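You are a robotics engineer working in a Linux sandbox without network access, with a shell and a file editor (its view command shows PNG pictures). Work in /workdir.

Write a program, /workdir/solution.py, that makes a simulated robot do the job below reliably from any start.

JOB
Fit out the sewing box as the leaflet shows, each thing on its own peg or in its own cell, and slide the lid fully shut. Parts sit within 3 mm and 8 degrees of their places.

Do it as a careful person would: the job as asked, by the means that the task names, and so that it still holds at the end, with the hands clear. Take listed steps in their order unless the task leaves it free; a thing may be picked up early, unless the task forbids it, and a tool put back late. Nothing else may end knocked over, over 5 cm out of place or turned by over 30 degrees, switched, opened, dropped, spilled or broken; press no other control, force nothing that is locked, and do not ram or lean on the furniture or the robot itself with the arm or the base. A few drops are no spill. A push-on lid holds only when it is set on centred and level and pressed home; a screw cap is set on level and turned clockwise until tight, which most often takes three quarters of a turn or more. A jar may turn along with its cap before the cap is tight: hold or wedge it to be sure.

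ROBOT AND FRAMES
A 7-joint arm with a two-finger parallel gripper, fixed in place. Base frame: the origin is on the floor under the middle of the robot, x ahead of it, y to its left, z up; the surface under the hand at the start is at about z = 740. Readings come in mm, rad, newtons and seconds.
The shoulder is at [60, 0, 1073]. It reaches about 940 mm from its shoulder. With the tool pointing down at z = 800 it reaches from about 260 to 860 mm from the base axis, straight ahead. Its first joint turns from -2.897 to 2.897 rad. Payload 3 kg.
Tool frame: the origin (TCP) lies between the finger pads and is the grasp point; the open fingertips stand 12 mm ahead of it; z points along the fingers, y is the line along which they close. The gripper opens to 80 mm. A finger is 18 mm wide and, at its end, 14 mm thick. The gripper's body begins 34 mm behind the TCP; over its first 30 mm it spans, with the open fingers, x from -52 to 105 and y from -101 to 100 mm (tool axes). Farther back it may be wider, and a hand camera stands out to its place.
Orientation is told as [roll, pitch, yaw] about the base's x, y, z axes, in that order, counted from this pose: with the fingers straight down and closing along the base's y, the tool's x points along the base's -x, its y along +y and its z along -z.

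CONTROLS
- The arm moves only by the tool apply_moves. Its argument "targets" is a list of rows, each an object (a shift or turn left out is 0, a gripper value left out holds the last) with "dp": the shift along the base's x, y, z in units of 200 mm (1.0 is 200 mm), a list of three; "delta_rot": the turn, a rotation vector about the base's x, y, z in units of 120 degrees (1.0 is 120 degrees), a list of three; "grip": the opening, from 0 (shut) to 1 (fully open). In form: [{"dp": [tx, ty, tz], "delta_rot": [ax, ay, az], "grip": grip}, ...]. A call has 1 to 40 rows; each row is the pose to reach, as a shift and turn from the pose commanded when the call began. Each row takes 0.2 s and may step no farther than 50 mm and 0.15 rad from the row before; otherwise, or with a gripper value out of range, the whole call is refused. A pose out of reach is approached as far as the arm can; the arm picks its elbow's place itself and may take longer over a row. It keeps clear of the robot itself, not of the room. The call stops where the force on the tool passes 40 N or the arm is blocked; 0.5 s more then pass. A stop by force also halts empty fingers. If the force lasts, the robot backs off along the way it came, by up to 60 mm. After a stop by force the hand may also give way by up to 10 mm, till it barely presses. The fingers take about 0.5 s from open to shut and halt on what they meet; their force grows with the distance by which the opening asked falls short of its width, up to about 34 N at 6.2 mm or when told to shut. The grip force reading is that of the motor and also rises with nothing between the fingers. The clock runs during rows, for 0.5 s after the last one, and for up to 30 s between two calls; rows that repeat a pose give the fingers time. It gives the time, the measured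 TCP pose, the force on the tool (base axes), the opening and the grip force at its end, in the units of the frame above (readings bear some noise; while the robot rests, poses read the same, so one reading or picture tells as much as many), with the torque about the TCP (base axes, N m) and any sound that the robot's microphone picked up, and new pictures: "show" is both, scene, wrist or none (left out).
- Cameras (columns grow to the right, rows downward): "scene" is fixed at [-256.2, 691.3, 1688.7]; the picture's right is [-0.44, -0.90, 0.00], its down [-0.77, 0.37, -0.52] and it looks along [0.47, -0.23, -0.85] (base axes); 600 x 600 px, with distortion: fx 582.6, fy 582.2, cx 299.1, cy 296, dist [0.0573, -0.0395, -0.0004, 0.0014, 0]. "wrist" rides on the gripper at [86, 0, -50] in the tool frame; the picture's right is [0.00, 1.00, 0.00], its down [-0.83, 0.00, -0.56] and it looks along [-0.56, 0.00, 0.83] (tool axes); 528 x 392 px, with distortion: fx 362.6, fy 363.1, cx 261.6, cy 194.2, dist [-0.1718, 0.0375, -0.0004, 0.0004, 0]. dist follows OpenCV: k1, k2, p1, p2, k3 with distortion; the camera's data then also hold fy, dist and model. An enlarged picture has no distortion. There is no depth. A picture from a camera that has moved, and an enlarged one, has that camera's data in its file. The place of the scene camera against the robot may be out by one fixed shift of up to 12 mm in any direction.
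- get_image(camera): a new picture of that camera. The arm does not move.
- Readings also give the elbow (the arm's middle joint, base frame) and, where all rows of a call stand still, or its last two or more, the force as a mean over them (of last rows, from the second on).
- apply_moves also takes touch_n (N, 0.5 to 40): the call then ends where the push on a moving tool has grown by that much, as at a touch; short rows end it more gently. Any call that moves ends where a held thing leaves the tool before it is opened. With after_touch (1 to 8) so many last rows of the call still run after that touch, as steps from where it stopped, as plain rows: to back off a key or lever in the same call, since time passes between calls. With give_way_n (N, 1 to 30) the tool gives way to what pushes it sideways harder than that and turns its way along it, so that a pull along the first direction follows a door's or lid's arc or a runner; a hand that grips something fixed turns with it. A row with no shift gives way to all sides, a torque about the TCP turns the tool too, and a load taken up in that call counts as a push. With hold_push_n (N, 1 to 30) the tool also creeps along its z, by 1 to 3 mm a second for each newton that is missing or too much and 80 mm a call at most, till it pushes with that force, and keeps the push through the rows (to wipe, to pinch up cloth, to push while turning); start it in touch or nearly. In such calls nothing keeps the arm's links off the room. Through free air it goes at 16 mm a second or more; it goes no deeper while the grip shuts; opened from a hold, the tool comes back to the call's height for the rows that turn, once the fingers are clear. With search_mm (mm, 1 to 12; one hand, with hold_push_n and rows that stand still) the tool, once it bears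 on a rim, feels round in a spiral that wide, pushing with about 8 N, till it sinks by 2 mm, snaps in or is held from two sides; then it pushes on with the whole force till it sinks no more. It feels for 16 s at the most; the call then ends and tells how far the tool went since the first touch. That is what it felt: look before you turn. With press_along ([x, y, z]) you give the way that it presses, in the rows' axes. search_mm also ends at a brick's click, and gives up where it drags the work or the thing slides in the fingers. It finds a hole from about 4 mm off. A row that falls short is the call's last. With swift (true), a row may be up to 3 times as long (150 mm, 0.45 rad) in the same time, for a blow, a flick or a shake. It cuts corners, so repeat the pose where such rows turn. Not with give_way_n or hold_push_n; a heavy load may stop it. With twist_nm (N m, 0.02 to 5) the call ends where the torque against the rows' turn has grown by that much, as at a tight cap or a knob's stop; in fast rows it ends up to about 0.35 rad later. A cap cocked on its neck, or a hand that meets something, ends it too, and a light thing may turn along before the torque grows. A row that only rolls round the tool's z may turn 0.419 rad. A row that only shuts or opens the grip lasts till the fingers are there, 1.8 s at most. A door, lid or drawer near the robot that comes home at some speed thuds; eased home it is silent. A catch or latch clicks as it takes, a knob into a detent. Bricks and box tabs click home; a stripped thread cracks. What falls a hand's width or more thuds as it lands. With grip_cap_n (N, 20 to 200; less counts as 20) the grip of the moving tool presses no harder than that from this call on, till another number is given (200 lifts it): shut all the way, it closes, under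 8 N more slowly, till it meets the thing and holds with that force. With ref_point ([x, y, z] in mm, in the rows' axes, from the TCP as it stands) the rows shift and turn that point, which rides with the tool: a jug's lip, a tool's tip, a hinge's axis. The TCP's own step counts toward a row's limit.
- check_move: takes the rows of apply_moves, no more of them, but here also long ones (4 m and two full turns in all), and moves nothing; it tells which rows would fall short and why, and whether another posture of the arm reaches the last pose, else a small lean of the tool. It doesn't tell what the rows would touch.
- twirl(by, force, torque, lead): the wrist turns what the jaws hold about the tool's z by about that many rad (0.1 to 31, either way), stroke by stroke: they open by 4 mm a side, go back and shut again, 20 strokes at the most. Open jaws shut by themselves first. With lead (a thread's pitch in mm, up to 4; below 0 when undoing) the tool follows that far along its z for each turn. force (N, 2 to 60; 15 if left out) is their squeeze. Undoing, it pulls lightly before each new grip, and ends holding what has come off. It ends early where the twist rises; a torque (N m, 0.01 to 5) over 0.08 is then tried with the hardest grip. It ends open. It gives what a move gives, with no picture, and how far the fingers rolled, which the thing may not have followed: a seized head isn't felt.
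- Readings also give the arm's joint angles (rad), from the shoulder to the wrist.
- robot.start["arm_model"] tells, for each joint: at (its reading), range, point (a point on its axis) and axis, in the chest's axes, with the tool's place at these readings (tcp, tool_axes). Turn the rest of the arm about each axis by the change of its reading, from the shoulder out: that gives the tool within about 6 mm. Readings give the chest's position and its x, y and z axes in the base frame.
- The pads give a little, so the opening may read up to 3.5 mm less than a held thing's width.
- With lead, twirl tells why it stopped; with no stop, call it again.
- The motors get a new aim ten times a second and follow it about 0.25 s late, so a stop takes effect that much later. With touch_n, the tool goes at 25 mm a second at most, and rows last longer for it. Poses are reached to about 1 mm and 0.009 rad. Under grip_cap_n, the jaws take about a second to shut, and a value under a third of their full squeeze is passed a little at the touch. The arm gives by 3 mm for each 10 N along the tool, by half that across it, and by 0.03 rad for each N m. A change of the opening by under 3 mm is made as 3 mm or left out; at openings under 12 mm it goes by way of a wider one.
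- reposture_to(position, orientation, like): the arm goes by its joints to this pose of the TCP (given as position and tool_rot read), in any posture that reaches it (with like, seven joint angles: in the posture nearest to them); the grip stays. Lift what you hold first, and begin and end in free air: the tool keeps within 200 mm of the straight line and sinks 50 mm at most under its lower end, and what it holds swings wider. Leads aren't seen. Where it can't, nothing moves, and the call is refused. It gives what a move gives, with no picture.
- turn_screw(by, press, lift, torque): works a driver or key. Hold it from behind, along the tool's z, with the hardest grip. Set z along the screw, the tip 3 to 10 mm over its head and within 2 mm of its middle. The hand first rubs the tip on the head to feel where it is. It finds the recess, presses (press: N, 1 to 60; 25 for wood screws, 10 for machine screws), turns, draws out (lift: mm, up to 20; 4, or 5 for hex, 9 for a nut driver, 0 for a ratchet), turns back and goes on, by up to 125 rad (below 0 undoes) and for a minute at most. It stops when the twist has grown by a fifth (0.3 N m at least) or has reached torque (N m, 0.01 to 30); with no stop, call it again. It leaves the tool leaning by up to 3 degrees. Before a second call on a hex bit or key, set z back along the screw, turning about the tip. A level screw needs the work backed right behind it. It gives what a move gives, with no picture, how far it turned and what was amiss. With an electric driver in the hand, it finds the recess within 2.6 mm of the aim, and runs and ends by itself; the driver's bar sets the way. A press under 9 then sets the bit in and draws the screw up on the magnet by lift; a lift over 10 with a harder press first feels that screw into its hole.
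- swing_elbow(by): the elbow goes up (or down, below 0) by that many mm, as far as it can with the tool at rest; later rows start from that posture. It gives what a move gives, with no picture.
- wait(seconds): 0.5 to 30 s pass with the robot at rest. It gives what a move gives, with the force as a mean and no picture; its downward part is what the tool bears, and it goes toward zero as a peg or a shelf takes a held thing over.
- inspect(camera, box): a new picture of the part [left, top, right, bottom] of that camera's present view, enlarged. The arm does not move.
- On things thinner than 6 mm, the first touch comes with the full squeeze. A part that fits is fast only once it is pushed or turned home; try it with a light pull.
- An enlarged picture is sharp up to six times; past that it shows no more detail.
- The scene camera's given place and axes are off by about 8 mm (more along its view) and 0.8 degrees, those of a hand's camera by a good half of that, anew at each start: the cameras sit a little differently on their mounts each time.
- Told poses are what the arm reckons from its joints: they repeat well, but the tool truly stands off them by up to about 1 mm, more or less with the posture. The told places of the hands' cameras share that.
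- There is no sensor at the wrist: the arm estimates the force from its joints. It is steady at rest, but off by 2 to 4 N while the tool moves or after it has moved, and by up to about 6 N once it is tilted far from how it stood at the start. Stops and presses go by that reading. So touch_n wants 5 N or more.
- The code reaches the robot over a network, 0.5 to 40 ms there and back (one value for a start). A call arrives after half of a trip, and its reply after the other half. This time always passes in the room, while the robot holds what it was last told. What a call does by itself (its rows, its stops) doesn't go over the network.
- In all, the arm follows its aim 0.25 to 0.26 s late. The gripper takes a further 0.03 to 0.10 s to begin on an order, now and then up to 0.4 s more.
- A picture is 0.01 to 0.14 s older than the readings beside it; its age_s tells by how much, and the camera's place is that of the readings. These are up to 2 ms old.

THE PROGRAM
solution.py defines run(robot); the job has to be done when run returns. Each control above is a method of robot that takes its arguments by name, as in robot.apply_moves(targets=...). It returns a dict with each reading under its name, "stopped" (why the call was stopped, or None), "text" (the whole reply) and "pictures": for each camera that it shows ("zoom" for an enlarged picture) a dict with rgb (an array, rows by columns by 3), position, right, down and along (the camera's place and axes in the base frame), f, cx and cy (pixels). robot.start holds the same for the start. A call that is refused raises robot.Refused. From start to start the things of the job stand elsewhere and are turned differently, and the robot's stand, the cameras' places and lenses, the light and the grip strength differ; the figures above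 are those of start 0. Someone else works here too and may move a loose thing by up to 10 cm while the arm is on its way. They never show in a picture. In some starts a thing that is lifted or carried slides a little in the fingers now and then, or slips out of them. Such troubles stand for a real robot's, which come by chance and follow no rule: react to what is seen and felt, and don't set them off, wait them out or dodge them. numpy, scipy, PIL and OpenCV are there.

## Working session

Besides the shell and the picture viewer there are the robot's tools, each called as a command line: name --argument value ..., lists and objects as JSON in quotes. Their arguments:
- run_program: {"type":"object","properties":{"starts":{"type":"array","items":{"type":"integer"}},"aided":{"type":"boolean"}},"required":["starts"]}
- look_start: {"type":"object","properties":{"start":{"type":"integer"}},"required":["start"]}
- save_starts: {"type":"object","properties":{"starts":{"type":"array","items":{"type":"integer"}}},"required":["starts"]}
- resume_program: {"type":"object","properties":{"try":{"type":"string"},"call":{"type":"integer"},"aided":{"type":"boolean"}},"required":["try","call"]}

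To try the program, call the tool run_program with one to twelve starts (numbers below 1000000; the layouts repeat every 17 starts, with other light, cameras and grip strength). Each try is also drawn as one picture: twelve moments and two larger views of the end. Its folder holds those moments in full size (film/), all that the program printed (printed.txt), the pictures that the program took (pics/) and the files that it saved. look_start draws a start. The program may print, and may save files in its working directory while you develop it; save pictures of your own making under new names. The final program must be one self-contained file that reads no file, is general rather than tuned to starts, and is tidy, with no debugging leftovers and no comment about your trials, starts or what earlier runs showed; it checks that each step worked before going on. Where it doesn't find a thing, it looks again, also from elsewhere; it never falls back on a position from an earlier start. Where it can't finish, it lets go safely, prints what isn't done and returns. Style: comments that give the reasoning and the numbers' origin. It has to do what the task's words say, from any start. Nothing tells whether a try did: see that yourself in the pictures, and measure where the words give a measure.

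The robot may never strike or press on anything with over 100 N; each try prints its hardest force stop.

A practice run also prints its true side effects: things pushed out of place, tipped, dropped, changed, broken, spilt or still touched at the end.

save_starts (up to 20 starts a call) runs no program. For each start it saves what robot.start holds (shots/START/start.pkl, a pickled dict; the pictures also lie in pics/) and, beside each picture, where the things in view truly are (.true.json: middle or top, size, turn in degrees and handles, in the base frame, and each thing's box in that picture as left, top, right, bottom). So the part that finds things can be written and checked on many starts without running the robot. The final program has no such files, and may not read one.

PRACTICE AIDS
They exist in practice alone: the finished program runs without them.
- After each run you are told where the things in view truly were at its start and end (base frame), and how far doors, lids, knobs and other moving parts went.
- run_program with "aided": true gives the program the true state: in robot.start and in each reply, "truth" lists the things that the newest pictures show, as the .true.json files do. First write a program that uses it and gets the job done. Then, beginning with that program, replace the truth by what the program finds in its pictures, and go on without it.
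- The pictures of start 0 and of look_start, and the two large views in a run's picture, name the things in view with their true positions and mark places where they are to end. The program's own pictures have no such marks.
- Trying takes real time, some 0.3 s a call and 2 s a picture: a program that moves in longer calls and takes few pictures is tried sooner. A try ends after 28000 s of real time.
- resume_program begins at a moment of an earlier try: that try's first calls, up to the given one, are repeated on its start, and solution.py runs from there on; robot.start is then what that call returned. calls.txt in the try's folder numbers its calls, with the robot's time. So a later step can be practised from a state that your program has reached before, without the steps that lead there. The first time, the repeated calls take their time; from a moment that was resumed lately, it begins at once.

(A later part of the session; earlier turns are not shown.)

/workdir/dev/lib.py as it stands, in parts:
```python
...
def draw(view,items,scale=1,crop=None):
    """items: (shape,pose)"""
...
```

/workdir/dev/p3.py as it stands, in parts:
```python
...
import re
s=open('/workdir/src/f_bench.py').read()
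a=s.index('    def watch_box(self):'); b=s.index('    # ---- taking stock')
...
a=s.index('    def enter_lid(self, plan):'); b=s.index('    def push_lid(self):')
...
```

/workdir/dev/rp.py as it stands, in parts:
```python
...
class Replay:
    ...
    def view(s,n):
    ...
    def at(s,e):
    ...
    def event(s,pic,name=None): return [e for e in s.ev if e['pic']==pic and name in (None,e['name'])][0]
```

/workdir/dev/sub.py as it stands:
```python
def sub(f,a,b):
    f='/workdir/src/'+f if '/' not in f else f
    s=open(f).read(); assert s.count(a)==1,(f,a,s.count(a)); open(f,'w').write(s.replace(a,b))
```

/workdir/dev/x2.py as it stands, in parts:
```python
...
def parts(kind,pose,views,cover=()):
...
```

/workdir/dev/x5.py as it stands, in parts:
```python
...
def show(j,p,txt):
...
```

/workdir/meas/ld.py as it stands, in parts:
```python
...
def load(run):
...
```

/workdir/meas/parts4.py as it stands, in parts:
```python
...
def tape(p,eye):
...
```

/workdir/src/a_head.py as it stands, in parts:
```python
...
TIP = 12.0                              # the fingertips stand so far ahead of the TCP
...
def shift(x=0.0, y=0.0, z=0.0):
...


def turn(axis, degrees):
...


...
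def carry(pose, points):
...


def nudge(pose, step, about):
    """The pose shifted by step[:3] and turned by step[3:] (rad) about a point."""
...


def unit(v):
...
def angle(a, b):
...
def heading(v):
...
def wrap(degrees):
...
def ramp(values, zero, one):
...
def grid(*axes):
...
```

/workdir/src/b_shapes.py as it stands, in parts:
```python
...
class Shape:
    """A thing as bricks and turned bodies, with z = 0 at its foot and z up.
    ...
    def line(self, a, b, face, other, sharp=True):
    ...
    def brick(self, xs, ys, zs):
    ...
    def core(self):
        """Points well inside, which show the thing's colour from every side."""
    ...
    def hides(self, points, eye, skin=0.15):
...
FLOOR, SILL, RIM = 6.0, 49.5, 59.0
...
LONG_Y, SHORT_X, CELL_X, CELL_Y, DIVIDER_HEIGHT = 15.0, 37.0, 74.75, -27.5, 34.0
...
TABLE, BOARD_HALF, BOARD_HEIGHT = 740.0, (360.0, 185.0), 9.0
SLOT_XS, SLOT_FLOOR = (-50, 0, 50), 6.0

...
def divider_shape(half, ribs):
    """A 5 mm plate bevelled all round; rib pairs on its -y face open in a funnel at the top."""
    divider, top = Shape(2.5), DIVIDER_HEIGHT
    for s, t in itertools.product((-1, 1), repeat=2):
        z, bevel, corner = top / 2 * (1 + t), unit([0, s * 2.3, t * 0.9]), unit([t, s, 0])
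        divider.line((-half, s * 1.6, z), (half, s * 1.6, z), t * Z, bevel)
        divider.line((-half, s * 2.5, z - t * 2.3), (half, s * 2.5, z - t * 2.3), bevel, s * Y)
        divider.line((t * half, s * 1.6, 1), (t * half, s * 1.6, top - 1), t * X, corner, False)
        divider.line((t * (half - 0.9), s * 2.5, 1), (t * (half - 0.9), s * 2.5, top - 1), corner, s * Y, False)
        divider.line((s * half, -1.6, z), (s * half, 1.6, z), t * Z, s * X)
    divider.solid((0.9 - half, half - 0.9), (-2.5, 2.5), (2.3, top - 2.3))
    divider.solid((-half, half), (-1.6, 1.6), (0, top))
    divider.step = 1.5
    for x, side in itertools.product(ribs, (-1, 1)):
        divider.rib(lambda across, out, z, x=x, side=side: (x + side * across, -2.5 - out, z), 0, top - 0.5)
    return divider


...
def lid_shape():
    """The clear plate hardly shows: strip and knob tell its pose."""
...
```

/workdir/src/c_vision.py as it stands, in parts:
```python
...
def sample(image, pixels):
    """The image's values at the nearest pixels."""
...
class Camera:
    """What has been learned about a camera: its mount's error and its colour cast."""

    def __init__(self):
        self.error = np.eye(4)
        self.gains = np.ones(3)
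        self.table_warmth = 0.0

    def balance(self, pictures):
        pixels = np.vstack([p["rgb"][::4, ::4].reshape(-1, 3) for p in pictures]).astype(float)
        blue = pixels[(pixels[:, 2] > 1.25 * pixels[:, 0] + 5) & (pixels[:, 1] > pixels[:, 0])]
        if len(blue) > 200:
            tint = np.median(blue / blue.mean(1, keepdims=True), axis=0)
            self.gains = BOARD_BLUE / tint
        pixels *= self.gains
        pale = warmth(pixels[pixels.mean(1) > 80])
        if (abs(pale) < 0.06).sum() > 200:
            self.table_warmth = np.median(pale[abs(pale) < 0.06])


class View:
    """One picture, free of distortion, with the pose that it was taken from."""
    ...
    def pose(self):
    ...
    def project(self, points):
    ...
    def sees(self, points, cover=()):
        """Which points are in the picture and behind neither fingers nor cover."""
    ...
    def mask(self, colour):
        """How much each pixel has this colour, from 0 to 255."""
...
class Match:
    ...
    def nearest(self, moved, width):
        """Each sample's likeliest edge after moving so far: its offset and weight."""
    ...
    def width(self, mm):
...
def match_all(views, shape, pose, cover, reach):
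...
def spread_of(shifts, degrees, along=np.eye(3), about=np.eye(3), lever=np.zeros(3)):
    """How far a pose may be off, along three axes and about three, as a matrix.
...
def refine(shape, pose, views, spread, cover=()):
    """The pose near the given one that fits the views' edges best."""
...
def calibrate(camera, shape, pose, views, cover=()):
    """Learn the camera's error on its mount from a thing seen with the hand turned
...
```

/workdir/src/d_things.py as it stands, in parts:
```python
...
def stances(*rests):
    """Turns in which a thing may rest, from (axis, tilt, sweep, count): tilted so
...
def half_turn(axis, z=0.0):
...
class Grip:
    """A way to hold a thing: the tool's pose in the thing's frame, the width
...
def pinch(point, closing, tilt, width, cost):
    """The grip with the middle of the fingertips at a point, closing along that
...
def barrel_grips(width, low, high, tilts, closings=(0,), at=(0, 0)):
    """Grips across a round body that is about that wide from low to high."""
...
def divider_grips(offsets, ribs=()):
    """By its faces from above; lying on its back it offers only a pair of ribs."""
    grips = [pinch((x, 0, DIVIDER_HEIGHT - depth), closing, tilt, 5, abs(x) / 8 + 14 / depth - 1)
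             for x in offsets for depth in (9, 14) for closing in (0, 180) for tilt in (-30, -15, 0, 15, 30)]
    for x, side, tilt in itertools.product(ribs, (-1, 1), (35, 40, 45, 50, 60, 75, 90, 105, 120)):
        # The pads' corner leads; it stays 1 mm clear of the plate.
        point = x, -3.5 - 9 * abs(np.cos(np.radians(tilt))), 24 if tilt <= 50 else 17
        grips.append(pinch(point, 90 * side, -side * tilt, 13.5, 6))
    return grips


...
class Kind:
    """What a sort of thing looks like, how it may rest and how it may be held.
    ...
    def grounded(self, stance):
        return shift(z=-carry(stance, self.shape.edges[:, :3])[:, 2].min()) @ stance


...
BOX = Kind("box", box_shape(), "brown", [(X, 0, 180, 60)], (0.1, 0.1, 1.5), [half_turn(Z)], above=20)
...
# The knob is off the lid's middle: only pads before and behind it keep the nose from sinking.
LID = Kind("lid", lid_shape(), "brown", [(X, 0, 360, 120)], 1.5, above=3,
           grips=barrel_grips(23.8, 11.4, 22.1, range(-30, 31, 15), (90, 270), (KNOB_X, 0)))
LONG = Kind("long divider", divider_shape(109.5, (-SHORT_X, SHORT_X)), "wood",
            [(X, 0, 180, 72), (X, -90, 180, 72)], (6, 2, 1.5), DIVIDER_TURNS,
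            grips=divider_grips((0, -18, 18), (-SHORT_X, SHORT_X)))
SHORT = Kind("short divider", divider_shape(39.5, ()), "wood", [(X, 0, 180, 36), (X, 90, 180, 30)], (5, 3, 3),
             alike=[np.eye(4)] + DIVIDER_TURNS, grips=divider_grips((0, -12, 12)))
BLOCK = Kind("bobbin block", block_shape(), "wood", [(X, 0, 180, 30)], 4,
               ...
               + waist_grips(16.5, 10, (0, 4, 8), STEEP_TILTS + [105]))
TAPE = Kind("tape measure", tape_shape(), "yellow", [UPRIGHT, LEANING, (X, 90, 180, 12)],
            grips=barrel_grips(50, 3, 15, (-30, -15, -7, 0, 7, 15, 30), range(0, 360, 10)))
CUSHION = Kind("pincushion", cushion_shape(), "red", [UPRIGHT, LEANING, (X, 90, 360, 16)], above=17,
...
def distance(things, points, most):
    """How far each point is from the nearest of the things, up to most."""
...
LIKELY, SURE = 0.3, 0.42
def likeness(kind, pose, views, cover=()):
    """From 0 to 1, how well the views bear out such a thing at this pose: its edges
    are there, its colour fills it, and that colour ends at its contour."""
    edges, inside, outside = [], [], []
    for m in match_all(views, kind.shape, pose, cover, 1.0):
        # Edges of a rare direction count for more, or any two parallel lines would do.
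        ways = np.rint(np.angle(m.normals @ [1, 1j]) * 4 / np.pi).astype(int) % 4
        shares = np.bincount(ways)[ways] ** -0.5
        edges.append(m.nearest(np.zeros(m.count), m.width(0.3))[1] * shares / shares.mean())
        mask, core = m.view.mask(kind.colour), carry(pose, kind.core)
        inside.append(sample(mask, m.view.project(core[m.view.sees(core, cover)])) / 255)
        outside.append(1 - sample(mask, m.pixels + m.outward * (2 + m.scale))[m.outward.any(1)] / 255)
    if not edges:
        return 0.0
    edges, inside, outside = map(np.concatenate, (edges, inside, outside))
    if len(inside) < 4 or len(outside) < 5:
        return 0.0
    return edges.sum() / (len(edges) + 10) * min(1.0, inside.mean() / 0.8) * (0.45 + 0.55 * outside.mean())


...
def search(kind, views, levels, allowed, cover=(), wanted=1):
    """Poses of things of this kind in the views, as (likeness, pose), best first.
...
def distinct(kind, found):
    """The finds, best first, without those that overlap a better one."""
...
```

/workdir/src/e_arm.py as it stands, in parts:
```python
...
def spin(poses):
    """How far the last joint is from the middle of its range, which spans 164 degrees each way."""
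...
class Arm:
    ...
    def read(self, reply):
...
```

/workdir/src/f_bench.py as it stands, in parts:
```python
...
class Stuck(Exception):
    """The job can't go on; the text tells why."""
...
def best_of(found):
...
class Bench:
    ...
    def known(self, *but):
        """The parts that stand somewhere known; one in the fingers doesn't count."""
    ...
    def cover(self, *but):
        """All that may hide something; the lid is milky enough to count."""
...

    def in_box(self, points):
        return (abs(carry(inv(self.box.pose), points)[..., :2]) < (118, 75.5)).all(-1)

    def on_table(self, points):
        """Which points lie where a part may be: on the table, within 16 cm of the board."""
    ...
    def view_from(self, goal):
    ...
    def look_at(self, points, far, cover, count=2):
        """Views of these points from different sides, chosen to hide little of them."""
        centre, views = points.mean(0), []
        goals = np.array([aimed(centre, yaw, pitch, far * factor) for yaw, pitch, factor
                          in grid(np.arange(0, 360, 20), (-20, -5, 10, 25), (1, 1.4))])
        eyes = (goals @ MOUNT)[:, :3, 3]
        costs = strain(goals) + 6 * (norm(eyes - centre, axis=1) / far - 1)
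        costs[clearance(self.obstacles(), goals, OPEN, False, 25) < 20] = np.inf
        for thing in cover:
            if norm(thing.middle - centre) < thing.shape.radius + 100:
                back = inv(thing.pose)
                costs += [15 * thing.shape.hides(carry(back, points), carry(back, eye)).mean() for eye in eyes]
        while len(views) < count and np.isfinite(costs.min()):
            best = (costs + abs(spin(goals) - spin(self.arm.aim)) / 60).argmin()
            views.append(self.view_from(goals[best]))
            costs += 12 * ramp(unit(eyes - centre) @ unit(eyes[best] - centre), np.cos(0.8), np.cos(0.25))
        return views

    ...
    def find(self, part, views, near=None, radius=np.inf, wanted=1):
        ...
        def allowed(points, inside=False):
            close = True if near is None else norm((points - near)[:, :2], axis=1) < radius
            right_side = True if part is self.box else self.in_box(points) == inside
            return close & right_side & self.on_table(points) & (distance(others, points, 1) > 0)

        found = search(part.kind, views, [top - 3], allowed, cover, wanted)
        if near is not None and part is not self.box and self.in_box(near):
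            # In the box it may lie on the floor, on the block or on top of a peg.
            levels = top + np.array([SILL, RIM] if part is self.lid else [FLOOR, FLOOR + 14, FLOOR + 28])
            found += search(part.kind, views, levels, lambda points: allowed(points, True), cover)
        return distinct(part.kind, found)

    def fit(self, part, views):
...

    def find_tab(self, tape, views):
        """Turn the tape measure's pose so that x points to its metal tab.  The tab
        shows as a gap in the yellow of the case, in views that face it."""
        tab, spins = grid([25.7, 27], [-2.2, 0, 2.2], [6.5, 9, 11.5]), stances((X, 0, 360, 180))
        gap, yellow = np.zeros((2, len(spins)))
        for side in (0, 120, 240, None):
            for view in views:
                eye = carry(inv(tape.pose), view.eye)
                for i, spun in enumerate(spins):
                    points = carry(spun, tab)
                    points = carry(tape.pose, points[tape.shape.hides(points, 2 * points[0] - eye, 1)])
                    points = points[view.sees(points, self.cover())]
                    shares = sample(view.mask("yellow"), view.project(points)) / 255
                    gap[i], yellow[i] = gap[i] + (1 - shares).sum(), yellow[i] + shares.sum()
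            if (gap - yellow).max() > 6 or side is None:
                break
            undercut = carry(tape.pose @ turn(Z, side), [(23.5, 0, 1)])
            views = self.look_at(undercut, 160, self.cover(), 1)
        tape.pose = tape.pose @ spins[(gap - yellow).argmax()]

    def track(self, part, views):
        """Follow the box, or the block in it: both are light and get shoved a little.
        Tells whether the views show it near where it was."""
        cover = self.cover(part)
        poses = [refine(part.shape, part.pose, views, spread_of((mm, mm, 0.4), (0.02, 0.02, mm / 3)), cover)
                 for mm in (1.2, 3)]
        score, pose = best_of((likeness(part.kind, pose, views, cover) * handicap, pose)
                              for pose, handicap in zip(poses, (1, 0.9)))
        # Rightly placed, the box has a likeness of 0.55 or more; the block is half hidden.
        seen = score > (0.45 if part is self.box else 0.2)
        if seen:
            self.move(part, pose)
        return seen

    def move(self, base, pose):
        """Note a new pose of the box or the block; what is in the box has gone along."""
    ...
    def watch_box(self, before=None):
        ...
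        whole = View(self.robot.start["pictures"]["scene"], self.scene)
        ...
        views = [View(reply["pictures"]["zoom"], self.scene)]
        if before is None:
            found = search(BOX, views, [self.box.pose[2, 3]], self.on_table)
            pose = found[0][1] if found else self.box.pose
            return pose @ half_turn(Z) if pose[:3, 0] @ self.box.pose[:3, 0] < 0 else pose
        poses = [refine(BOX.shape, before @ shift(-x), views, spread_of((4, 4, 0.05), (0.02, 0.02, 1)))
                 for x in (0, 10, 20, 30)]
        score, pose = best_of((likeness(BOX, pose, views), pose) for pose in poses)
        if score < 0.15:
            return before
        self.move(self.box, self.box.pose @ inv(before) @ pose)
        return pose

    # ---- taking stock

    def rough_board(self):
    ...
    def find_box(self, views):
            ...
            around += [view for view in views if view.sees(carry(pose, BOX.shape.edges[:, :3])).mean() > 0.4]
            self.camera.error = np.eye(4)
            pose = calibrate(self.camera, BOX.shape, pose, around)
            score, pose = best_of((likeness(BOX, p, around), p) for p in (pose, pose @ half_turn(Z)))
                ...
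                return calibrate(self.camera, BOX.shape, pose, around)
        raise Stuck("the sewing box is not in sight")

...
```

View /workdir/v/a.png

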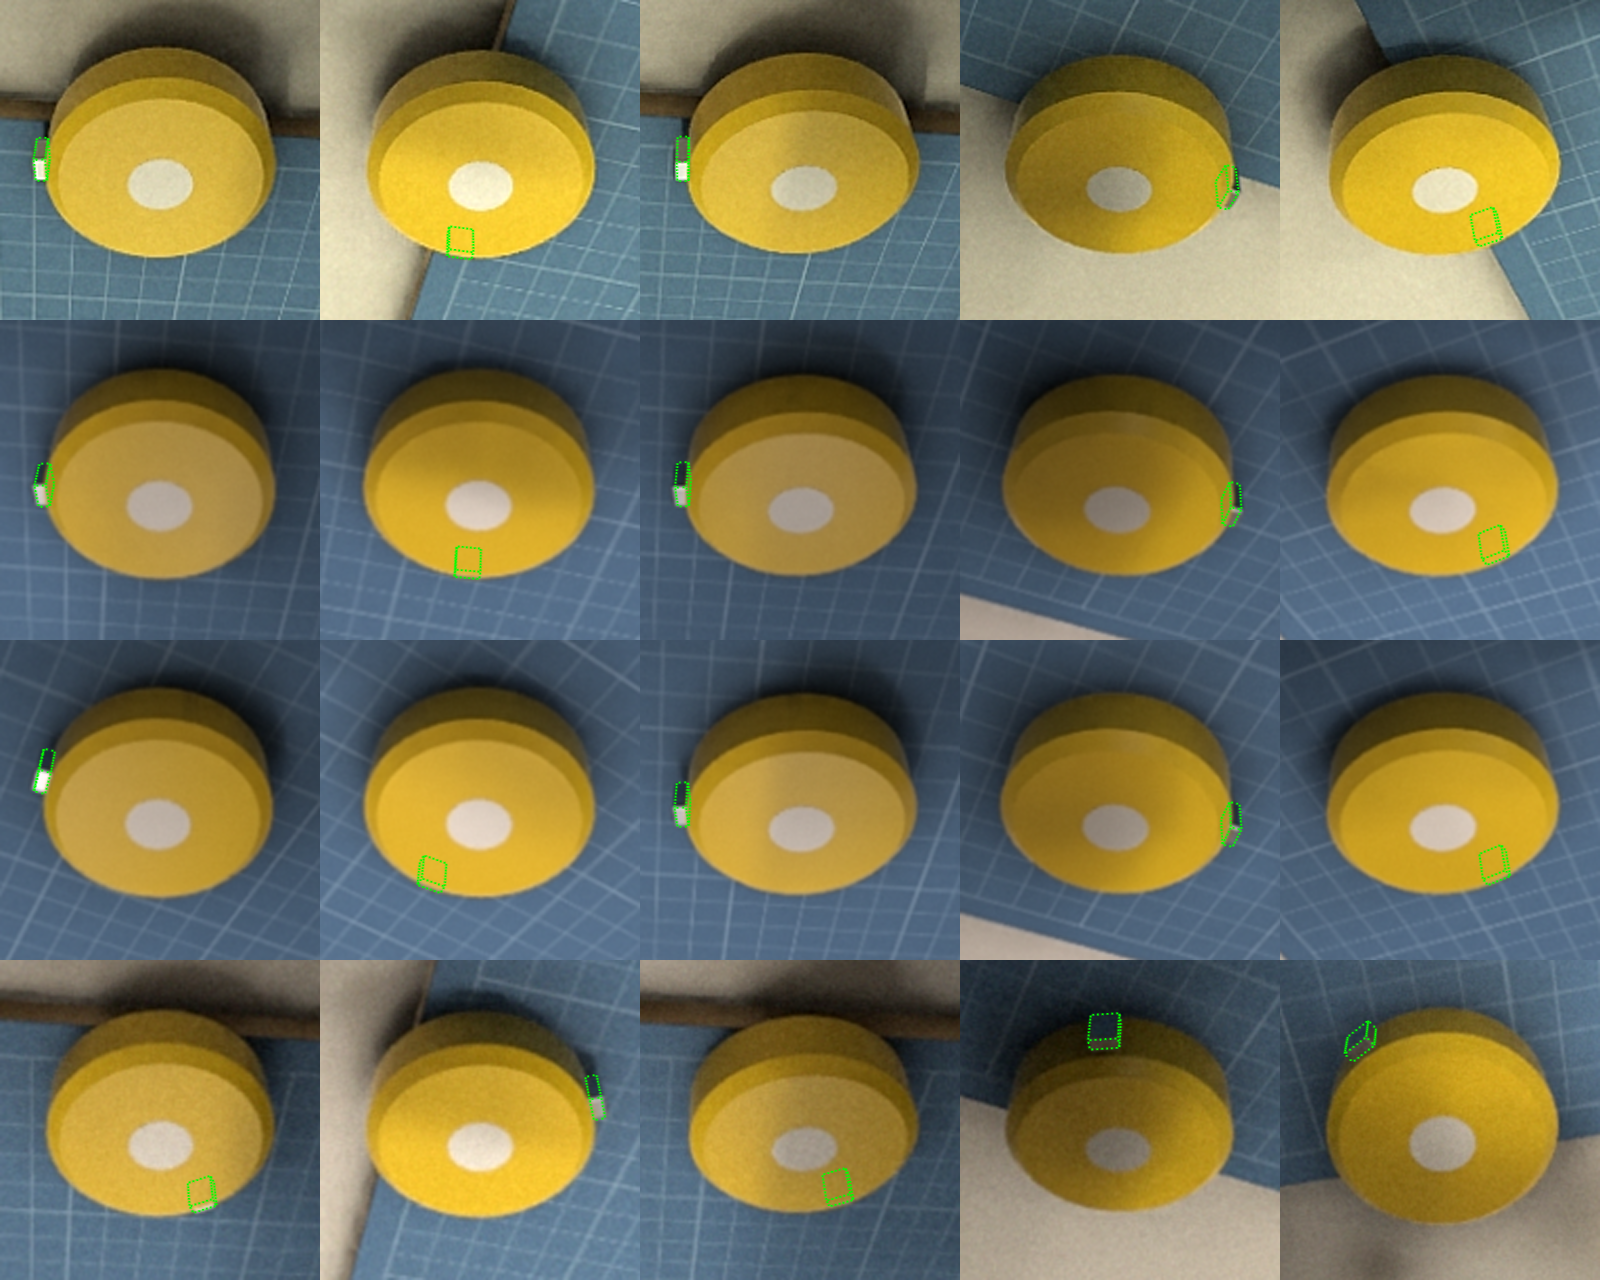

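```bash
cd /workdir/dev; cat > x10.py <<'E'
from rp import *
TAB=Shape(1).brick((25,27.5),(-3,3),(5,13))
def scores(b,tape,v):
    out=[]
    for spun in stances((X,0,360,180)):
        P=tape.pose@spun; s=g=0
        for m in match_all([v],TAB,P,b.cover(),1.0):
            own=carry(inv(P),m.points)[:,0]>25.4
            s+=(m.nearest(np.zeros(m.count),m.width(0.2))[1][own]-0.3).sum()
        pts=carry(P,TAB.core[:20]); pts=pts[v.sees(pts,b.cover())]
        g=-(sample(v.mask('yellow'),v.project(pts))/255).sum()
        out.append((s,g))
    return np.array(out)
for d in ['015_start0','015_start1']+[f'016_start{s}' for s in (1,3,6,8,12,16)]:
    R=Replay(d); b=R.b
    e=[e for e in R.ev if e['name']=='locate' and b.parts[e['part']].kind is TAPE and e['pic']>30][0]; p=R.at(e)
    t=[t for t in e['truth'] if 'tape' in t['name']][0]
    e2=[x for x in R.ev if x['name']=='pick' and x['pic']>=e['pic']][0]; tot=0; line=[]; t0=time.time()
    for n in list(range(e['pic']-1,e2['pic']+1))[:5]:
        v=R.view(n); S=scores(b,p,v); tot=tot+S[:,0]+0.5*S[:,1]; k=tot.argmax()
        far=abs(wrap(2*np.arange(180)-2*k))>15
        err=wrap(heading((p.pose@turn(Z,2*k))[:3,0])-t['yaw'])
        line.append(f'{err:.0f}:{tot[k]:.0f}/{tot[far].max():.0f}')
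    print(d,' '.join(line),f'{time.time()-t0:.1f}s')
E
OMP_NUM_THREADS=1 timeout 550 python3 x10.py
```

```text
015_start0 -0:7/1 -0:7/-3 -0:11/-1 2:12/-8 2:12/-8 2.3s
015_start1 85:2/2 -1:2/-0 -1:1/-0 -1:-4/-9 -1:-4/-10 2.5s
016_start1 107:2/1 13:2/-1 -1:1/-0 -1:-2/-10 -1:0/-13 2.3s
016_start3 -22:3/2 -12:2/0 -12:2/1 -0:5/-10 -0:0/-17 2.2s
016_start6 9:4/3 1:6/1 1:6/-0 -1:4/-7 -1:4/-11 2.2s
016_start8 156:0/-0 90:-1/-2 90:-4/-5 1.3s
016_start12 -0:5/3 -0:14/-1 -0:9/-5 1.4s
016_start16 -2:0/-0 128:-4/-4 -0:-2/-8 -0:-3/-11 -0:-8/-17 2.4s
```

```bash
cd /workdir/dev; sed -n '108,200p' ../runs/016_start3/trace.txt | grep -v -E "lid depth|watch" | cut -c1-260 | sed 's/  */ /g'; grep -n -B3 -A3 "STOP" ../runs/016_start3/trace.txt | head -30 | cut -c1-260| sed 's/  */ /g'
```

```text
[723s p121] locate pincushion fit0.52 find0.52 HOME err 1.4 mm 0.0 deg [-0.1 0.6 -1.3] | est-true [ 1.3 0.6 -0.9] tilt 0 yaw 26.0
[732s p124] recheck fit0.41 fit0.42 fit0.32 fit0.52 fit0.57 fit0.61 fit0.64 fit0.56 fit0.28 fit0.51 fit0.50 fit0.56 fit0.57 fit0.57 fit0.49 ['0.4', '1.4', '1.8', '0.3', '0.6', '0.4', '0.2', '1.2', '1.1', '1.1', '1.0', '1.2', '1.2', '0.6', '0.7']
[743s p126] locate lid fit0.71 [ 2.4 -183. 12. ] tilt 0 yaw -45 
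[751s p127] grasp True opening 23.1
[751s p128] hold 0.58 moved [ 0.1 -0.1 -0.9] turned [0.8 0.1 0. ] w 23.1 
[756s p129] hold 0.37 moved [ 0.1 0.1 -0.2] turned [ 0.1 -0.3 0.1] w 23.1 
[768s p132] hold 0.41 moved [ 0.2 0. -4.1] turned [ 4.1 -0.5 0.2] w 23.2 
[784s p135] let go off home force [ 2.2 -5.5 9.3]
[793s p137] track box False 0.40 [459.8 532.8 748.4] -44.8
[793s p137] locate lid fit0.35 find [103.5 2.4 66. ] tilt 0 yaw -44 
[798s p138] grasp False opening 37.5
[803s p140] track box False 0.35 [459.8 532.8 748.4] -44.8
[803s p140] locate lid fit0.35 find [103.7 2.3 66.5] tilt 0 yaw -44 
[813s p141] grasp True opening 22.9
[813s p142] hold 0.49 moved [-0. -0.1 0.3] turned [ 1.2 -0.1 -0.3] w 22.9 
[817s p143] hold 0.35 moved [-0.1 0. -0.2] turned [ 0.3 -0.4 -0.1] w 22.9 
[828s p146] hold 0.38 moved [-1.5 -1.4 -0.3] turned [ 0.6 1.9 -2.2] w 22.9 
[844s p149] let go off home force [ 1.7 -2.2 0.7]
[852s p151] track box True 0.55 [452.2 539.4 748.1] -47.4
[852s p151] locate lid fit0.38 find [102.7 -2. 64.5] tilt 0 yaw -46 
[874s p153] track box False 0.17 [452.2 539.4 748.1] -47.4
[874s p153] locate lid fit0.50 find0.67 [ 1.7 0.9 66.6] tilt 4 yaw -47 
[884s p154] grasp True opening 23.1
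[884s p155] hold 0.54 moved [ 0.2 0. -1.3] turned [ 0.9 -0.4 0. ] w 23.1 
[889s p156] hold 0.13 moved [0. 0. 0.] turned [0. 0. 0.] w 23.1 
[900s p159] hold 0.44 moved [ 0.4 0.4 -0.8] turned [ 0.7 11.4 0.5] w 22.9 
[911s p162] hold 0.47 moved [ 0.2 0.3 -0.5] turned [0.4 0. 0.1] w 22.9 
[922s p165] hold 0.54 moved [ 0.2 0.3 -0.3] turned [ 0.3 -0. 0.1] w 22.9 
[935s p168] hold 0.60 moved [ 0.3 0.1 -0.3] turned [0.3 0. 0.1] w 22.9 
[940s p168] STOP stopped in row 20: the force on the tool changed by as much as was asked; the commanded pose now lies on the r [524.5, 242.1, 769.7] [-0.9, -1.5, 2.6] 22.9 []
[940s p168] let go off home force [-0.9 -1.5 2.6]
[948s p170] locate lid fit0.69 [ 266.6 -130.1 11.9] tilt 0 yaw -74 
[957s p171] grasp True opening 23.1
[957s p172] hold 0.57 moved [ 0.1 -0. -1.1] turned [0.9 0. 0. ] w 23.1 
[961s p173] hold 0.51 moved [0.1 0. 0.2] turned [-0.4 -0.2 -0.1] w 23.1 
[962s p173] STOP stopped in row 1: the held thing left the tool; the commanded pose is now the measured one [624.5, 361.5, 843.1] [0.0, -2.7, 1.3] 0.0 []
[983s p178] track box True 0.47 [432.8 561.8 748.1] -46.0
[1005s p184] track box False 0.26 [432.8 561.8 748.1] -46.0
[1014s p186] locate lid find0.33 fit0.16 find0.35,0.30,0.18 fit0.36 find0.40,0.37,0.26 fit0.32 [-46.4 -40.5 61.3] tilt 0 yaw 44 
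[1016s p187] grasp False opening 37.8
[1022s p189] track box False 0.28 [432.8 561.8 748.1] -46.0
[1022s p189] locate lid fit0.24 find0.36,0.17 [-62.1 -45.2 69.3] tilt 2 yaw 44 
[1030s p190] grasp False opening 37.9
44-[333s p58] locate purple reel fit0.52 find0.52 [285.3 -87.7 13.6] tilt 90 yaw 91 | est-true [0.3 0.6 0.5] tilt 90 yaw -90.0
45-[333s p58] plan final=False cost 6.4 grip 0.0 w 25.9 rooms [7. 9.2] (tilt 45 spin 109 r 593) (tilt 30 spin -72 r 599)
46-[345s p59] grasp True opening 25.2
47:[350s p59] STOP stopped in row 16: the held thing left the tool; the commanded pose is now the measured one [591.1, 268.2, 816.4] [-3.1, -1.0, 1.0] 0.0 []
48-[362s p63] locate purple reel fit0.02 find0.49 fit0.51 [279.3 -72.1 13.2] tilt 90 yaw 20 | est-true [1.1 0.8 0.1] tilt 90 yaw -160.0
49-[362s p63] plan final=False cost 8.6 grip 1.5 w 25.9 rooms [ 5. 10.] (tilt 30 spin 38 r 616) (tilt 45 spin 3 r 607)
50-[370s p64] grasp True opening 25.3
--
175-[930s p167] lid depth 0.0 [-3.8 -1.5 -4. ] [ 0.2 -0. -0.4]
176-[930s p167] lid depth 0.0 [-3.8 -1.5 -4. ] [ 0.2 -0. -0.4]
177-[935s p168] hold 0.60 moved [ 0.3 0.1 -0.3] turned [0.3 0. 0.1] w 22.9 
178:[940s p168] STOP stopped in row 20: the force on the tool changed by as much as was asked; the commanded pose now lies on the r [524.5, 242.1, 769.7] [-0.9, -1.5, 2.6] 22.9 []
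179-[940s p168] let go off home force [-0.9 -1.5 2.6]
180-[948s p170] locate lid fit0.69 [ 266.6 -130.1 11.9] tilt 0 yaw -74 
181-[948s p170] lid depth 0.0 [ 33.2 -130.1 -49.8] [ -0. -0.1 -28.5]
182-[957s p171] grasp True opening 23.1
183-[957s p172] hold 0.57 moved [ 0.1 -0. -1.1] turned [0.9 0. 0. ] w 23.1 
184-[961s p173] hold 0.51 moved [0.1 0. 0.2] turned [-0.4 -0.2 -0.1] w 23.1 
185:[962s p173] STOP stopped in row 1: the held thing left the tool; the commanded pose is now the measured one [624.5, 361.5, 843.1] [0.0, -2.7, 1.3] 0.0 []
186-[965s p174] watch [-20.7 18.7 -9.9] force [-3.3 -3.8 2.2]
187-[970s p175] watch [11.3 -0. -0. ] force [-0.5 -2.5 1.4]
188-[970s p175] lid depth 27.7 [-27.7 -0.1 0.4] [-0.1 -0.1 0.2]
--
204-[1109s p210] lid depth 0.0 [ -3.9 -0.4 -49.3] [-0. -0.1 -0.2]
205-[1116s p211] grasp True opening 23.1
206-[1116s p212] hold 0.57 moved [ 0.3 0.2 -0.8] turned [ 0.7 -0.3 -0.2] w 23.1 
207:[1120s p212] STOP stopped in row 3: the held thing left the tool; the commanded pose is now the measured one [638.9, 346.2, 842.7] [-0.3, -3.2, 0.9] 0.0 []
208-[1121s p212] end cpu 165s mem 248 MB
```

```bash
cd /workdir/dev; cat > x11.py <<'E'
from rp import *
R=Replay('016_start16'); b=R.b; ims=[]
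for pic in (30,52,53,54,56):
    e=R.event(pic,'hold'); p=R.at(e); v=R.view(pic); ax=v.tool[:3,:3]; pads=carry(v.tool,(0,0,TIP-5)); line=[]
    along=np.c_[np.cross(ax[:,1],Z),ax[:,1],Z]; best=(0,0)
    for pv in range(-30,31,6):
        P=nudge(p.pose,np.r_[0,0,0,np.radians(pv)*ax[:,1]],pads)
        P=refine(p.shape,P,[v],spread_of((0.3,0.3,1),(0.5,3,0.5),along,ax,p.middle-pads)); s=likeness(p.kind,P,[v]); line.append(f'{angle(P[:3,2],Z):.0f}:{s*100:.0f}')
        if s>best[0]: best=(s,P)
    print(pic,' '.join(line)); ims.append(draw(v,[(p.shape,best[1])])[:,224:384])
cv2.imwrite('/workdir/v/a.png',cv2.resize(np.hstack(ims),None,fx=1.7,fy=1.7))
E
OMP_NUM_THREADS=1 timeout 550 python3 x11.py
```

```text
30 29:14 22:22 14:31 8:36 2:44 1:43 4:39 7:38 16:38 20:34 29:16
52 29:19 21:26 12:31 6:35 2:38 2:44 5:39 8:39 12:40 21:36 30:20
53 29:20 21:30 13:35 8:38 2:44 1:44 3:43 7:39 11:40 20:35 29:21
54 28:38 21:41 15:48 13:47 9:46 5:42 2:37 7:38 13:39 18:37 29:23
56 27:41 22:41 17:43 12:45 8:41 3:39 6:37 8:36 14:38 20:35 31:17
```

View /workdir/v/a.png

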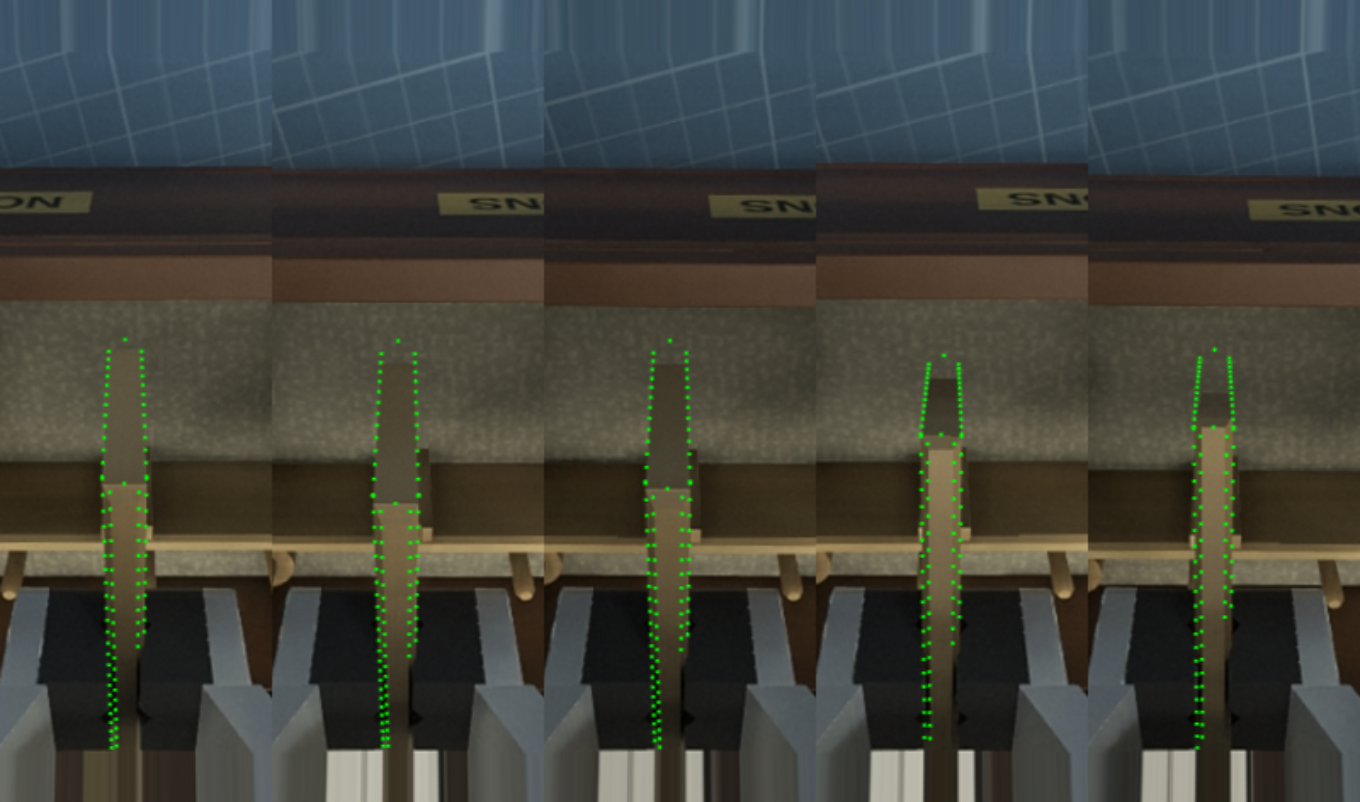

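```bash
cd /workdir && cp -r src src_016 && cd dev && python3 - <<'E'
from sub import sub
f='/workdir/src/b_shapes.py'
sub(f,'''        divider.line((s * half, -1.6, z), (s * half, 1.6, z), t * Z, s * X)
''','')
sub(f,'''    divider.step = 1.5
''','''    # Seen edge-on, only the four corners tell where it is: they get close samples.
    divider.step = 0.7
    for s, t in itertools.product((-1, 1), repeat=2):
        divider.line((s * half, -1.4, top / 2 * (1 + t)), (s * half, 1.4, top / 2 * (1 + t)), t * Z, s * X)
    divider.step = 1.5
''')
f='/workdir/src/c_vision.py'
sub(f,'''    """What has been learned about a camera: its mount's error and its colour cast."""

    def __init__(self):
        self.error = np.eye(4)
''','''    """What has been learned about a camera: its mount's error, its colour cast,
    and how clearly it shows edges (1 for a good camera)."""

    def __init__(self):
        self.error = np.eye(4)
        self.clarity = 1.0
''')
f='/workdir/src/d_things.py'
sub(f,'''        edges.append(m.nearest(np.zeros(m.count), m.width(0.3))[1] * shares / shares.mean())
''','''        weights = m.nearest(np.zeros(m.count), m.width(0.3))[1] / m.view.camera.clarity
        edges.append(weights * shares / shares.mean())
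''')
sub(f,'''        return shift(z=-carry(stance, self.shape.edges[:, :3])[:, 2].min()) @ stance
''','''        points = np.vstack([self.shape.edges[:, :3], self.shape.skin])
        return shift(z=-carry(stance, points)[:, 2].min()) @ stance
''')
sub(f,'''    """By its faces from above; lying on its back it offers only a pair of ribs."""
    grips = [pinch((x, 0, DIVIDER_HEIGHT - depth), closing, tilt, 5, abs(x) / 8 + 14 / depth - 1)
             for x in offsets for depth in (9, 14) for closing in (0, 180) for tilt in (-30, -15, 0, 15, 30)]
''','''    """By its faces from above; lying flat it offers only its long edges, or a pair of ribs."""
    grips = [pinch((x, 0, DIVIDER_HEIGHT - depth), closing, tilt, 5, abs(x) / 8 + 14 / depth - 1)
             for x in offsets for depth in (9, 14) for closing in (0, 180) for tilt in range(-45, 46, 15)]
    for x, side, tilt in itertools.product(offsets, (-1, 1), (-50, -45, -40, -20, 0, 20, 40, 45, 50)):
        # The pads' corner leads; it stays 0.9 mm over what the plate lies on.
        flat = turn(X, 90 * side) @ shift(z=-DIVIDER_HEIGHT / 2)
        grip = pinch((1.5 * x, 0, 9 * abs(np.sin(np.radians(tilt))) - 1.6), 90 - 90 * side, tilt, 0, 0)
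        grips.append(Grip(inv(flat) @ grip.pose, DIVIDER_HEIGHT, 8))
''')
sub(f,'''LID = Kind("lid", lid_shape(), "brown", [(X, 0, 360, 120)], 1.5, above=3,
           grips=''','''LID = Kind("lid", lid_shape(), "brown",
           [(X, 0, 360, 120), *((axis, s * tilt, 360, 60) for axis, tilt in ((Y, 12), (X, 22)) for s in (-1, 1))],
           (4, 3, 1.5), above=3,
           grips=''')
sub(f,'''SHORT = Kind("short divider", divider_shape(39.5, ()), "wood", [(X, 0, 180, 36), (X, 90, 180, 30)], (5, 3, 3),
             alike''','''SHORT = Kind("short divider", divider_shape(SHORT_HALF, ()), "wood",
             [(X, 0, 180, 36), (X, 90, 180, 30), (Y, 90, 180, 18), (X, 60, 360, 36), (X, 30, 360, 36)], (8, 4, 4),
             alike''')
sub(f,'''grips=barrel_grips(50, 3, 15, (-30, -15, -7, 0, 7, 15, 30), range(0, 360, 10)))''',
'''grips=barrel_grips(50, 3, 15, (-30, -15, -7, 0, 7, 15, 30), np.r_[-60:61:10, 120:241:10]))''')
sub(f,'''TAPE = Kind(''','''# The pads keep 30 degrees away from the tape's tab, which is at its x.
TAPE = Kind(''')
f='/workdir/src/b_shapes.py'
sub(f,"SLOT_XS, SLOT_FLOOR = (-50, 0, 50), 6.0","SLOT_XS, SLOT_FLOOR, SHORT_HALF = (-50, 0, 50), 6.0, 39.5")

f='/workdir/src/f_bench.py'
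sub(f,'''        while len(views) < count and np.isfinite(costs.min()):
            best = (costs + abs(spin(goals) - spin(self.arm.aim)) / 60).argmin()
            views.append(self.view_from(goals[best]))
            costs += 12 * ramp(unit(eyes - centre) @ unit(eyes[best] - centre), np.cos(0.8), np.cos(0.25))
''','''        # Long edges tell nothing along their length, so the views have to differ across a thing.
        extent = np.cov(points.T, bias=True) + 80 * np.eye(3)
        sights = unit((eyes - centre) @ np.linalg.cholesky(inv(extent)))
        while len(views) < count and np.isfinite(costs.min()):
            best = (costs + abs(spin(goals) - spin(self.arm.aim)) / 60).argmin()
            views.append(self.view_from(goals[best]))
            costs += 12 * ramp(sights @ sights[best], np.cos(0.8), np.cos(0.25))
''')
sub(f,'''            right_side = True if part is self.box else self.in_box(points) == inside
            return close & right_side & self.on_table(points) & (distance(others, points, 1) > 0)

        found = search(part.kind, views, [top - 3], allowed, cover, wanted)
        if near is not None and part is not self.box and self.in_box(near):
            # In the box it may lie on the floor, on the block or on top of a peg.
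            levels = top + np.array([SILL, RIM] if part is self.lid else [FLOOR, FLOOR + 14, FLOOR + 28])
            found += search(part.kind, views, levels, lambda points: allowed(points, True), cover)
        return distinct(part.kind, found)
''','''            right_side = True if part in (self.box, self.lid) else self.in_box(points) == inside
            return close & right_side & self.on_table(points) & (distance(others, points, 1) > 0)

        found = search(part.kind, views, [top - 3], allowed, cover, wanted)
        if near is not None and part is self.lid:
            found += search(part.kind, views, [top + SILL + 4], allowed, cover)
        elif near is not None and part is not self.box and self.in_box(near, 40):
            # In the box it may lie on the floor, on the block or on top of a peg.
            levels = top + FLOOR + np.array([0, 14, 28])
            found += search(part.kind, views, levels, lambda points: allowed(points, True), cover)
        return distinct(part.kind, found)
''')
sub(f,'''    def in_box(self, points):
        return (abs(carry(inv(self.box.pose), points)[..., :2]) < (118, 75.5)).all(-1)
''','''    def in_box(self, points, margin=0):
        """Which points are in, over or within the margin of the box."""
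        return (abs(carry(inv(self.box.pose), points)[..., :2]) - margin < (118, 75.5)).all(-1)
''')
s=open(f).read()
a=s.index('    def find_tab('); z=s.index('    def track(')
s=s[:a]+'''    def find_tab(self, tape, views):
        """Turn the tape measure's pose so that x points to its metal tab; False if that doesn't
        show.  The tab is a gap in the yellow of the case, in views that face it."""
        tab, spins = grid([25.7, 27], [-2.2, 0, 2.2], [6.5, 9, 11.5]), stances((X, 0, 360, 180))
        votes, seen = np.zeros((2, len(spins)))

        def tally(views):
            for view, (i, spun) in itertools.product(views, enumerate(spins)):
                pose = tape.pose @ spun
                eye = carry(inv(pose), view.eye)
                if abs(heading(eye - tab[0])) < 50:
                    points = carry(pose, tab[tape.shape.hides(tab, 2 * tab[0] - eye, 1)])
                    pixels = view.project(points[view.sees(points, self.cover())])
                    votes[i] += (1 - 2 / 255 * sample(view.mask("yellow"), pixels)).sum()
                    seen[i] += len(pixels)

        def face(i):
            flank = carry(tape.pose @ spins[i], [(18.2, -17.5, 4), (25.2, 0, 4), (18.2, 17.5, 4)])
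            tally(self.look_at(flank, 160, self.cover(), 1))

        tally(views)
        for i in (0, 60, 120, 30, 90, 150, *range(15, 180, 30)):
            if votes.max() < 4 and seen[i] < 4:
                face(i)
        face(votes.argmax())
        tape.pose = tape.pose @ spins[np.convolve(np.tile(votes, 3), np.ones(3), "same")[180:360].argmax()]
        return votes.max() >= 4

'''+s[z:]
a=s.index('        if before is None:\n            found = search(BOX'); z=s.index('    # ---- taking stock')
s=s[:a]+'''        if before is None:
            starts, mm = [self.box.pose @ shift(x, y) for x, y in grid(*[np.arange(-36, 37, 12)] * 2)], 5
        else:
            starts, mm = [before @ shift(-x) for x in (0, 10, 20, 30)], 4
        spread = spread_of((mm, mm, 0.05), (0.02, 0.02, 1))
        poses = [refine(BOX.shape, start, views, spread) for start in starts]
        score, pose = best_of((likeness(BOX, pose, views, self.known(self.box)), pose) for pose in poses)
        if score < LIKELY:
            return before
        if before is not None:
            self.move(self.box, self.box.pose @ inv(before) @ pose)
        return pose

'''+s[z:]
a=s.index('            self.camera.error = np.eye(4)\n'); z=s.index('        raise Stuck("the sewing box is not in sight")')
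s=s[:a]+'''            fits = []
            for start in (pose, pose @ half_turn(Z)):       # only the low sill tells its ends apart
                self.camera.error = np.eye(4)
                fitted = calibrate(self.camera, BOX.shape, calibrate(self.camera, BOX.shape, start, around), around)
                fits.append((likeness(BOX, fitted, around), (fitted, self.camera.error)))
            score, (pose, self.camera.error) = best_of(fits)
            # A good camera gives 0.67 here, and half of that with the ends mistaken.
            if score > 0.37:
                self.camera.clarity = min(1.0, score / 0.67) ** 1.3
                return pose
'''+s[z:]
open(f,'w').write(s)
E
cat > x12.py <<'E'
from rp import *
for d in ['015_start0','016_start1','016_start3','016_start12']:
    R=Replay(d); b=R.b; b.scene.balance([pickle.load(open(f'/workdir/shots/{d.split("start")[1]}/start.pkl','rb'))['pictures']['scene']])
    n=[n for n,(c,p,o) in enumerate(R.S['pics']) if c=='zoom'][0]
    R.at([e for e in R.ev if e['pic']<=n][-1]); c,p,o=R.S['pics'][n]
    views=[View(dict(p,rgb=cv2.imread(R.files[n])[:,:,::-1].copy()),b.scene)]; t=time.time()
    starts=[b.box.pose @ shift(x, y) for x, y in grid(*[np.arange(-36, 37, 12)] * 2)]
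    poses=[refine(BOX.shape,s,views,spread_of((5,5,0.05),(0.02,0.02,1))) for s in starts]
    sc=[likeness(BOX,P,views,b.known(b.box)) for P in poses]
    print(d,f'{time.time()-t:.0f}s',[(round(sc[i],2),tuple((poses[i]-b.box.pose)[:2,3].round())) for i in np.argsort(sc)[::-1][:9]])
E
OMP_NUM_THREADS=1 timeout 550 python3 x12.py | sed 's/np.float64//g'
```

```text
015_start0 11s [((0.39), ((11.0), (-14.0))), ((0.39), ((11.0), (-14.0))), ((0.39), ((11.0), (-14.0))), ((0.39), ((11.0), (-14.0))), ((0.24), ((5.0), (-8.0))), ((0.24), ((17.0), (-8.0))), ((0.24), ((5.0), (-8.0))), ((0.17), ((3.0), (-22.0))), ((0.15), ((28.0), (-31.0)))]
016_start1 7s [((0.45), ((0.0), (-5.0))), ((0.45), ((0.0), (-5.0))), ((0.42), ((2.0), (-6.0))), ((0.42), ((2.0), (-6.0))), ((0.29), ((7.0), (2.0))), ((0.29), ((7.0), (2.0))), ((0.28), ((-4.0), (-1.0))), ((0.28), ((-4.0), (-1.0))), ((0.24), ((7.0), (-12.0)))]
016_start3 6s [((0.3), ((-22.0), (8.0))), ((0.28), ((-25.0), (12.0))), ((0.27), ((-21.0), (9.0))), ((0.27), ((-21.0), (9.0))), ((0.27), ((-21.0), (9.0))), ((0.25), ((-19.0), (6.0))), ((0.22), ((-30.0), (18.0))), ((0.21), ((-5.0), (32.0))), ((0.2), ((-35.0), (1.0)))]
016_start12 7s [((0.46), ((28.0), (-19.0))), ((0.46), ((28.0), (-19.0))), ((0.46), ((28.0), (-19.0))), ((0.46), ((28.0), (-19.0))), ((0.34), ((22.0), (-13.0))), ((0.34), ((22.0), (-13.0))), ((0.27), ((34.0), (-13.0))), ((0.23), ((31.0), (-11.0))), ((0.22), ((23.0), (-25.0)))]
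```

```bash
cd /workdir/dev && sed -i 's/spread_of((5,5,0.05),(0.02,0.02,1))/spread_of(5,(0.5,0.5,1))/; s/\[:2,3\]/[:3,3]/; s/\[:9\]/[:7]/' x12.py && OMP_NUM_THREADS=1 timeout 550 python3 x12.py | sed 's/np.float64//g; s/[()]//g'
```

```text
015_start0 13s [0.6, 6.0, -12.0, 5.0, 0.6, 6.0, -12.0, 6.0, 0.6, 6.0, -12.0, 6.0, 0.6, 6.0, -12.0, 6.0, 0.39, 12.0, -7.0, 5.0, 0.39, 12.0, -7.0, 5.0, 0.31, -0.0, -7.0, 6.0]
016_start1 11s [0.66, -5.0, -3.0, 9.0, 0.66, -5.0, -3.0, 9.0, 0.66, -5.0, -3.0, 9.0, 0.66, -5.0, -3.0, 9.0, 0.39, 1.0, 2.0, 8.0, 0.39, 1.0, 2.0, 8.0, 0.36, -11.0, 3.0, 9.0]
016_start3 12s [0.57, -12.0, 8.0, -9.0, 0.57, -12.0, 8.0, -9.0, 0.57, -12.0, 8.0, -9.0, 0.57, -12.0, 8.0, -10.0, 0.43, -30.0, 12.0, 2.0, 0.38, -18.0, 14.0, -9.0, 0.36, -6.0, 3.0, -10.0]
016_start12 11s [0.57, 26.0, -19.0, 1.0, 0.57, 26.0, -18.0, 1.0, 0.57, 26.0, -18.0, 1.0, 0.57, 26.0, -18.0, 1.0, 0.37, 20.0, -13.0, 1.0, 0.37, 20.0, -13.0, 2.0, 0.34, 32.0, -13.0, 1.0]
```

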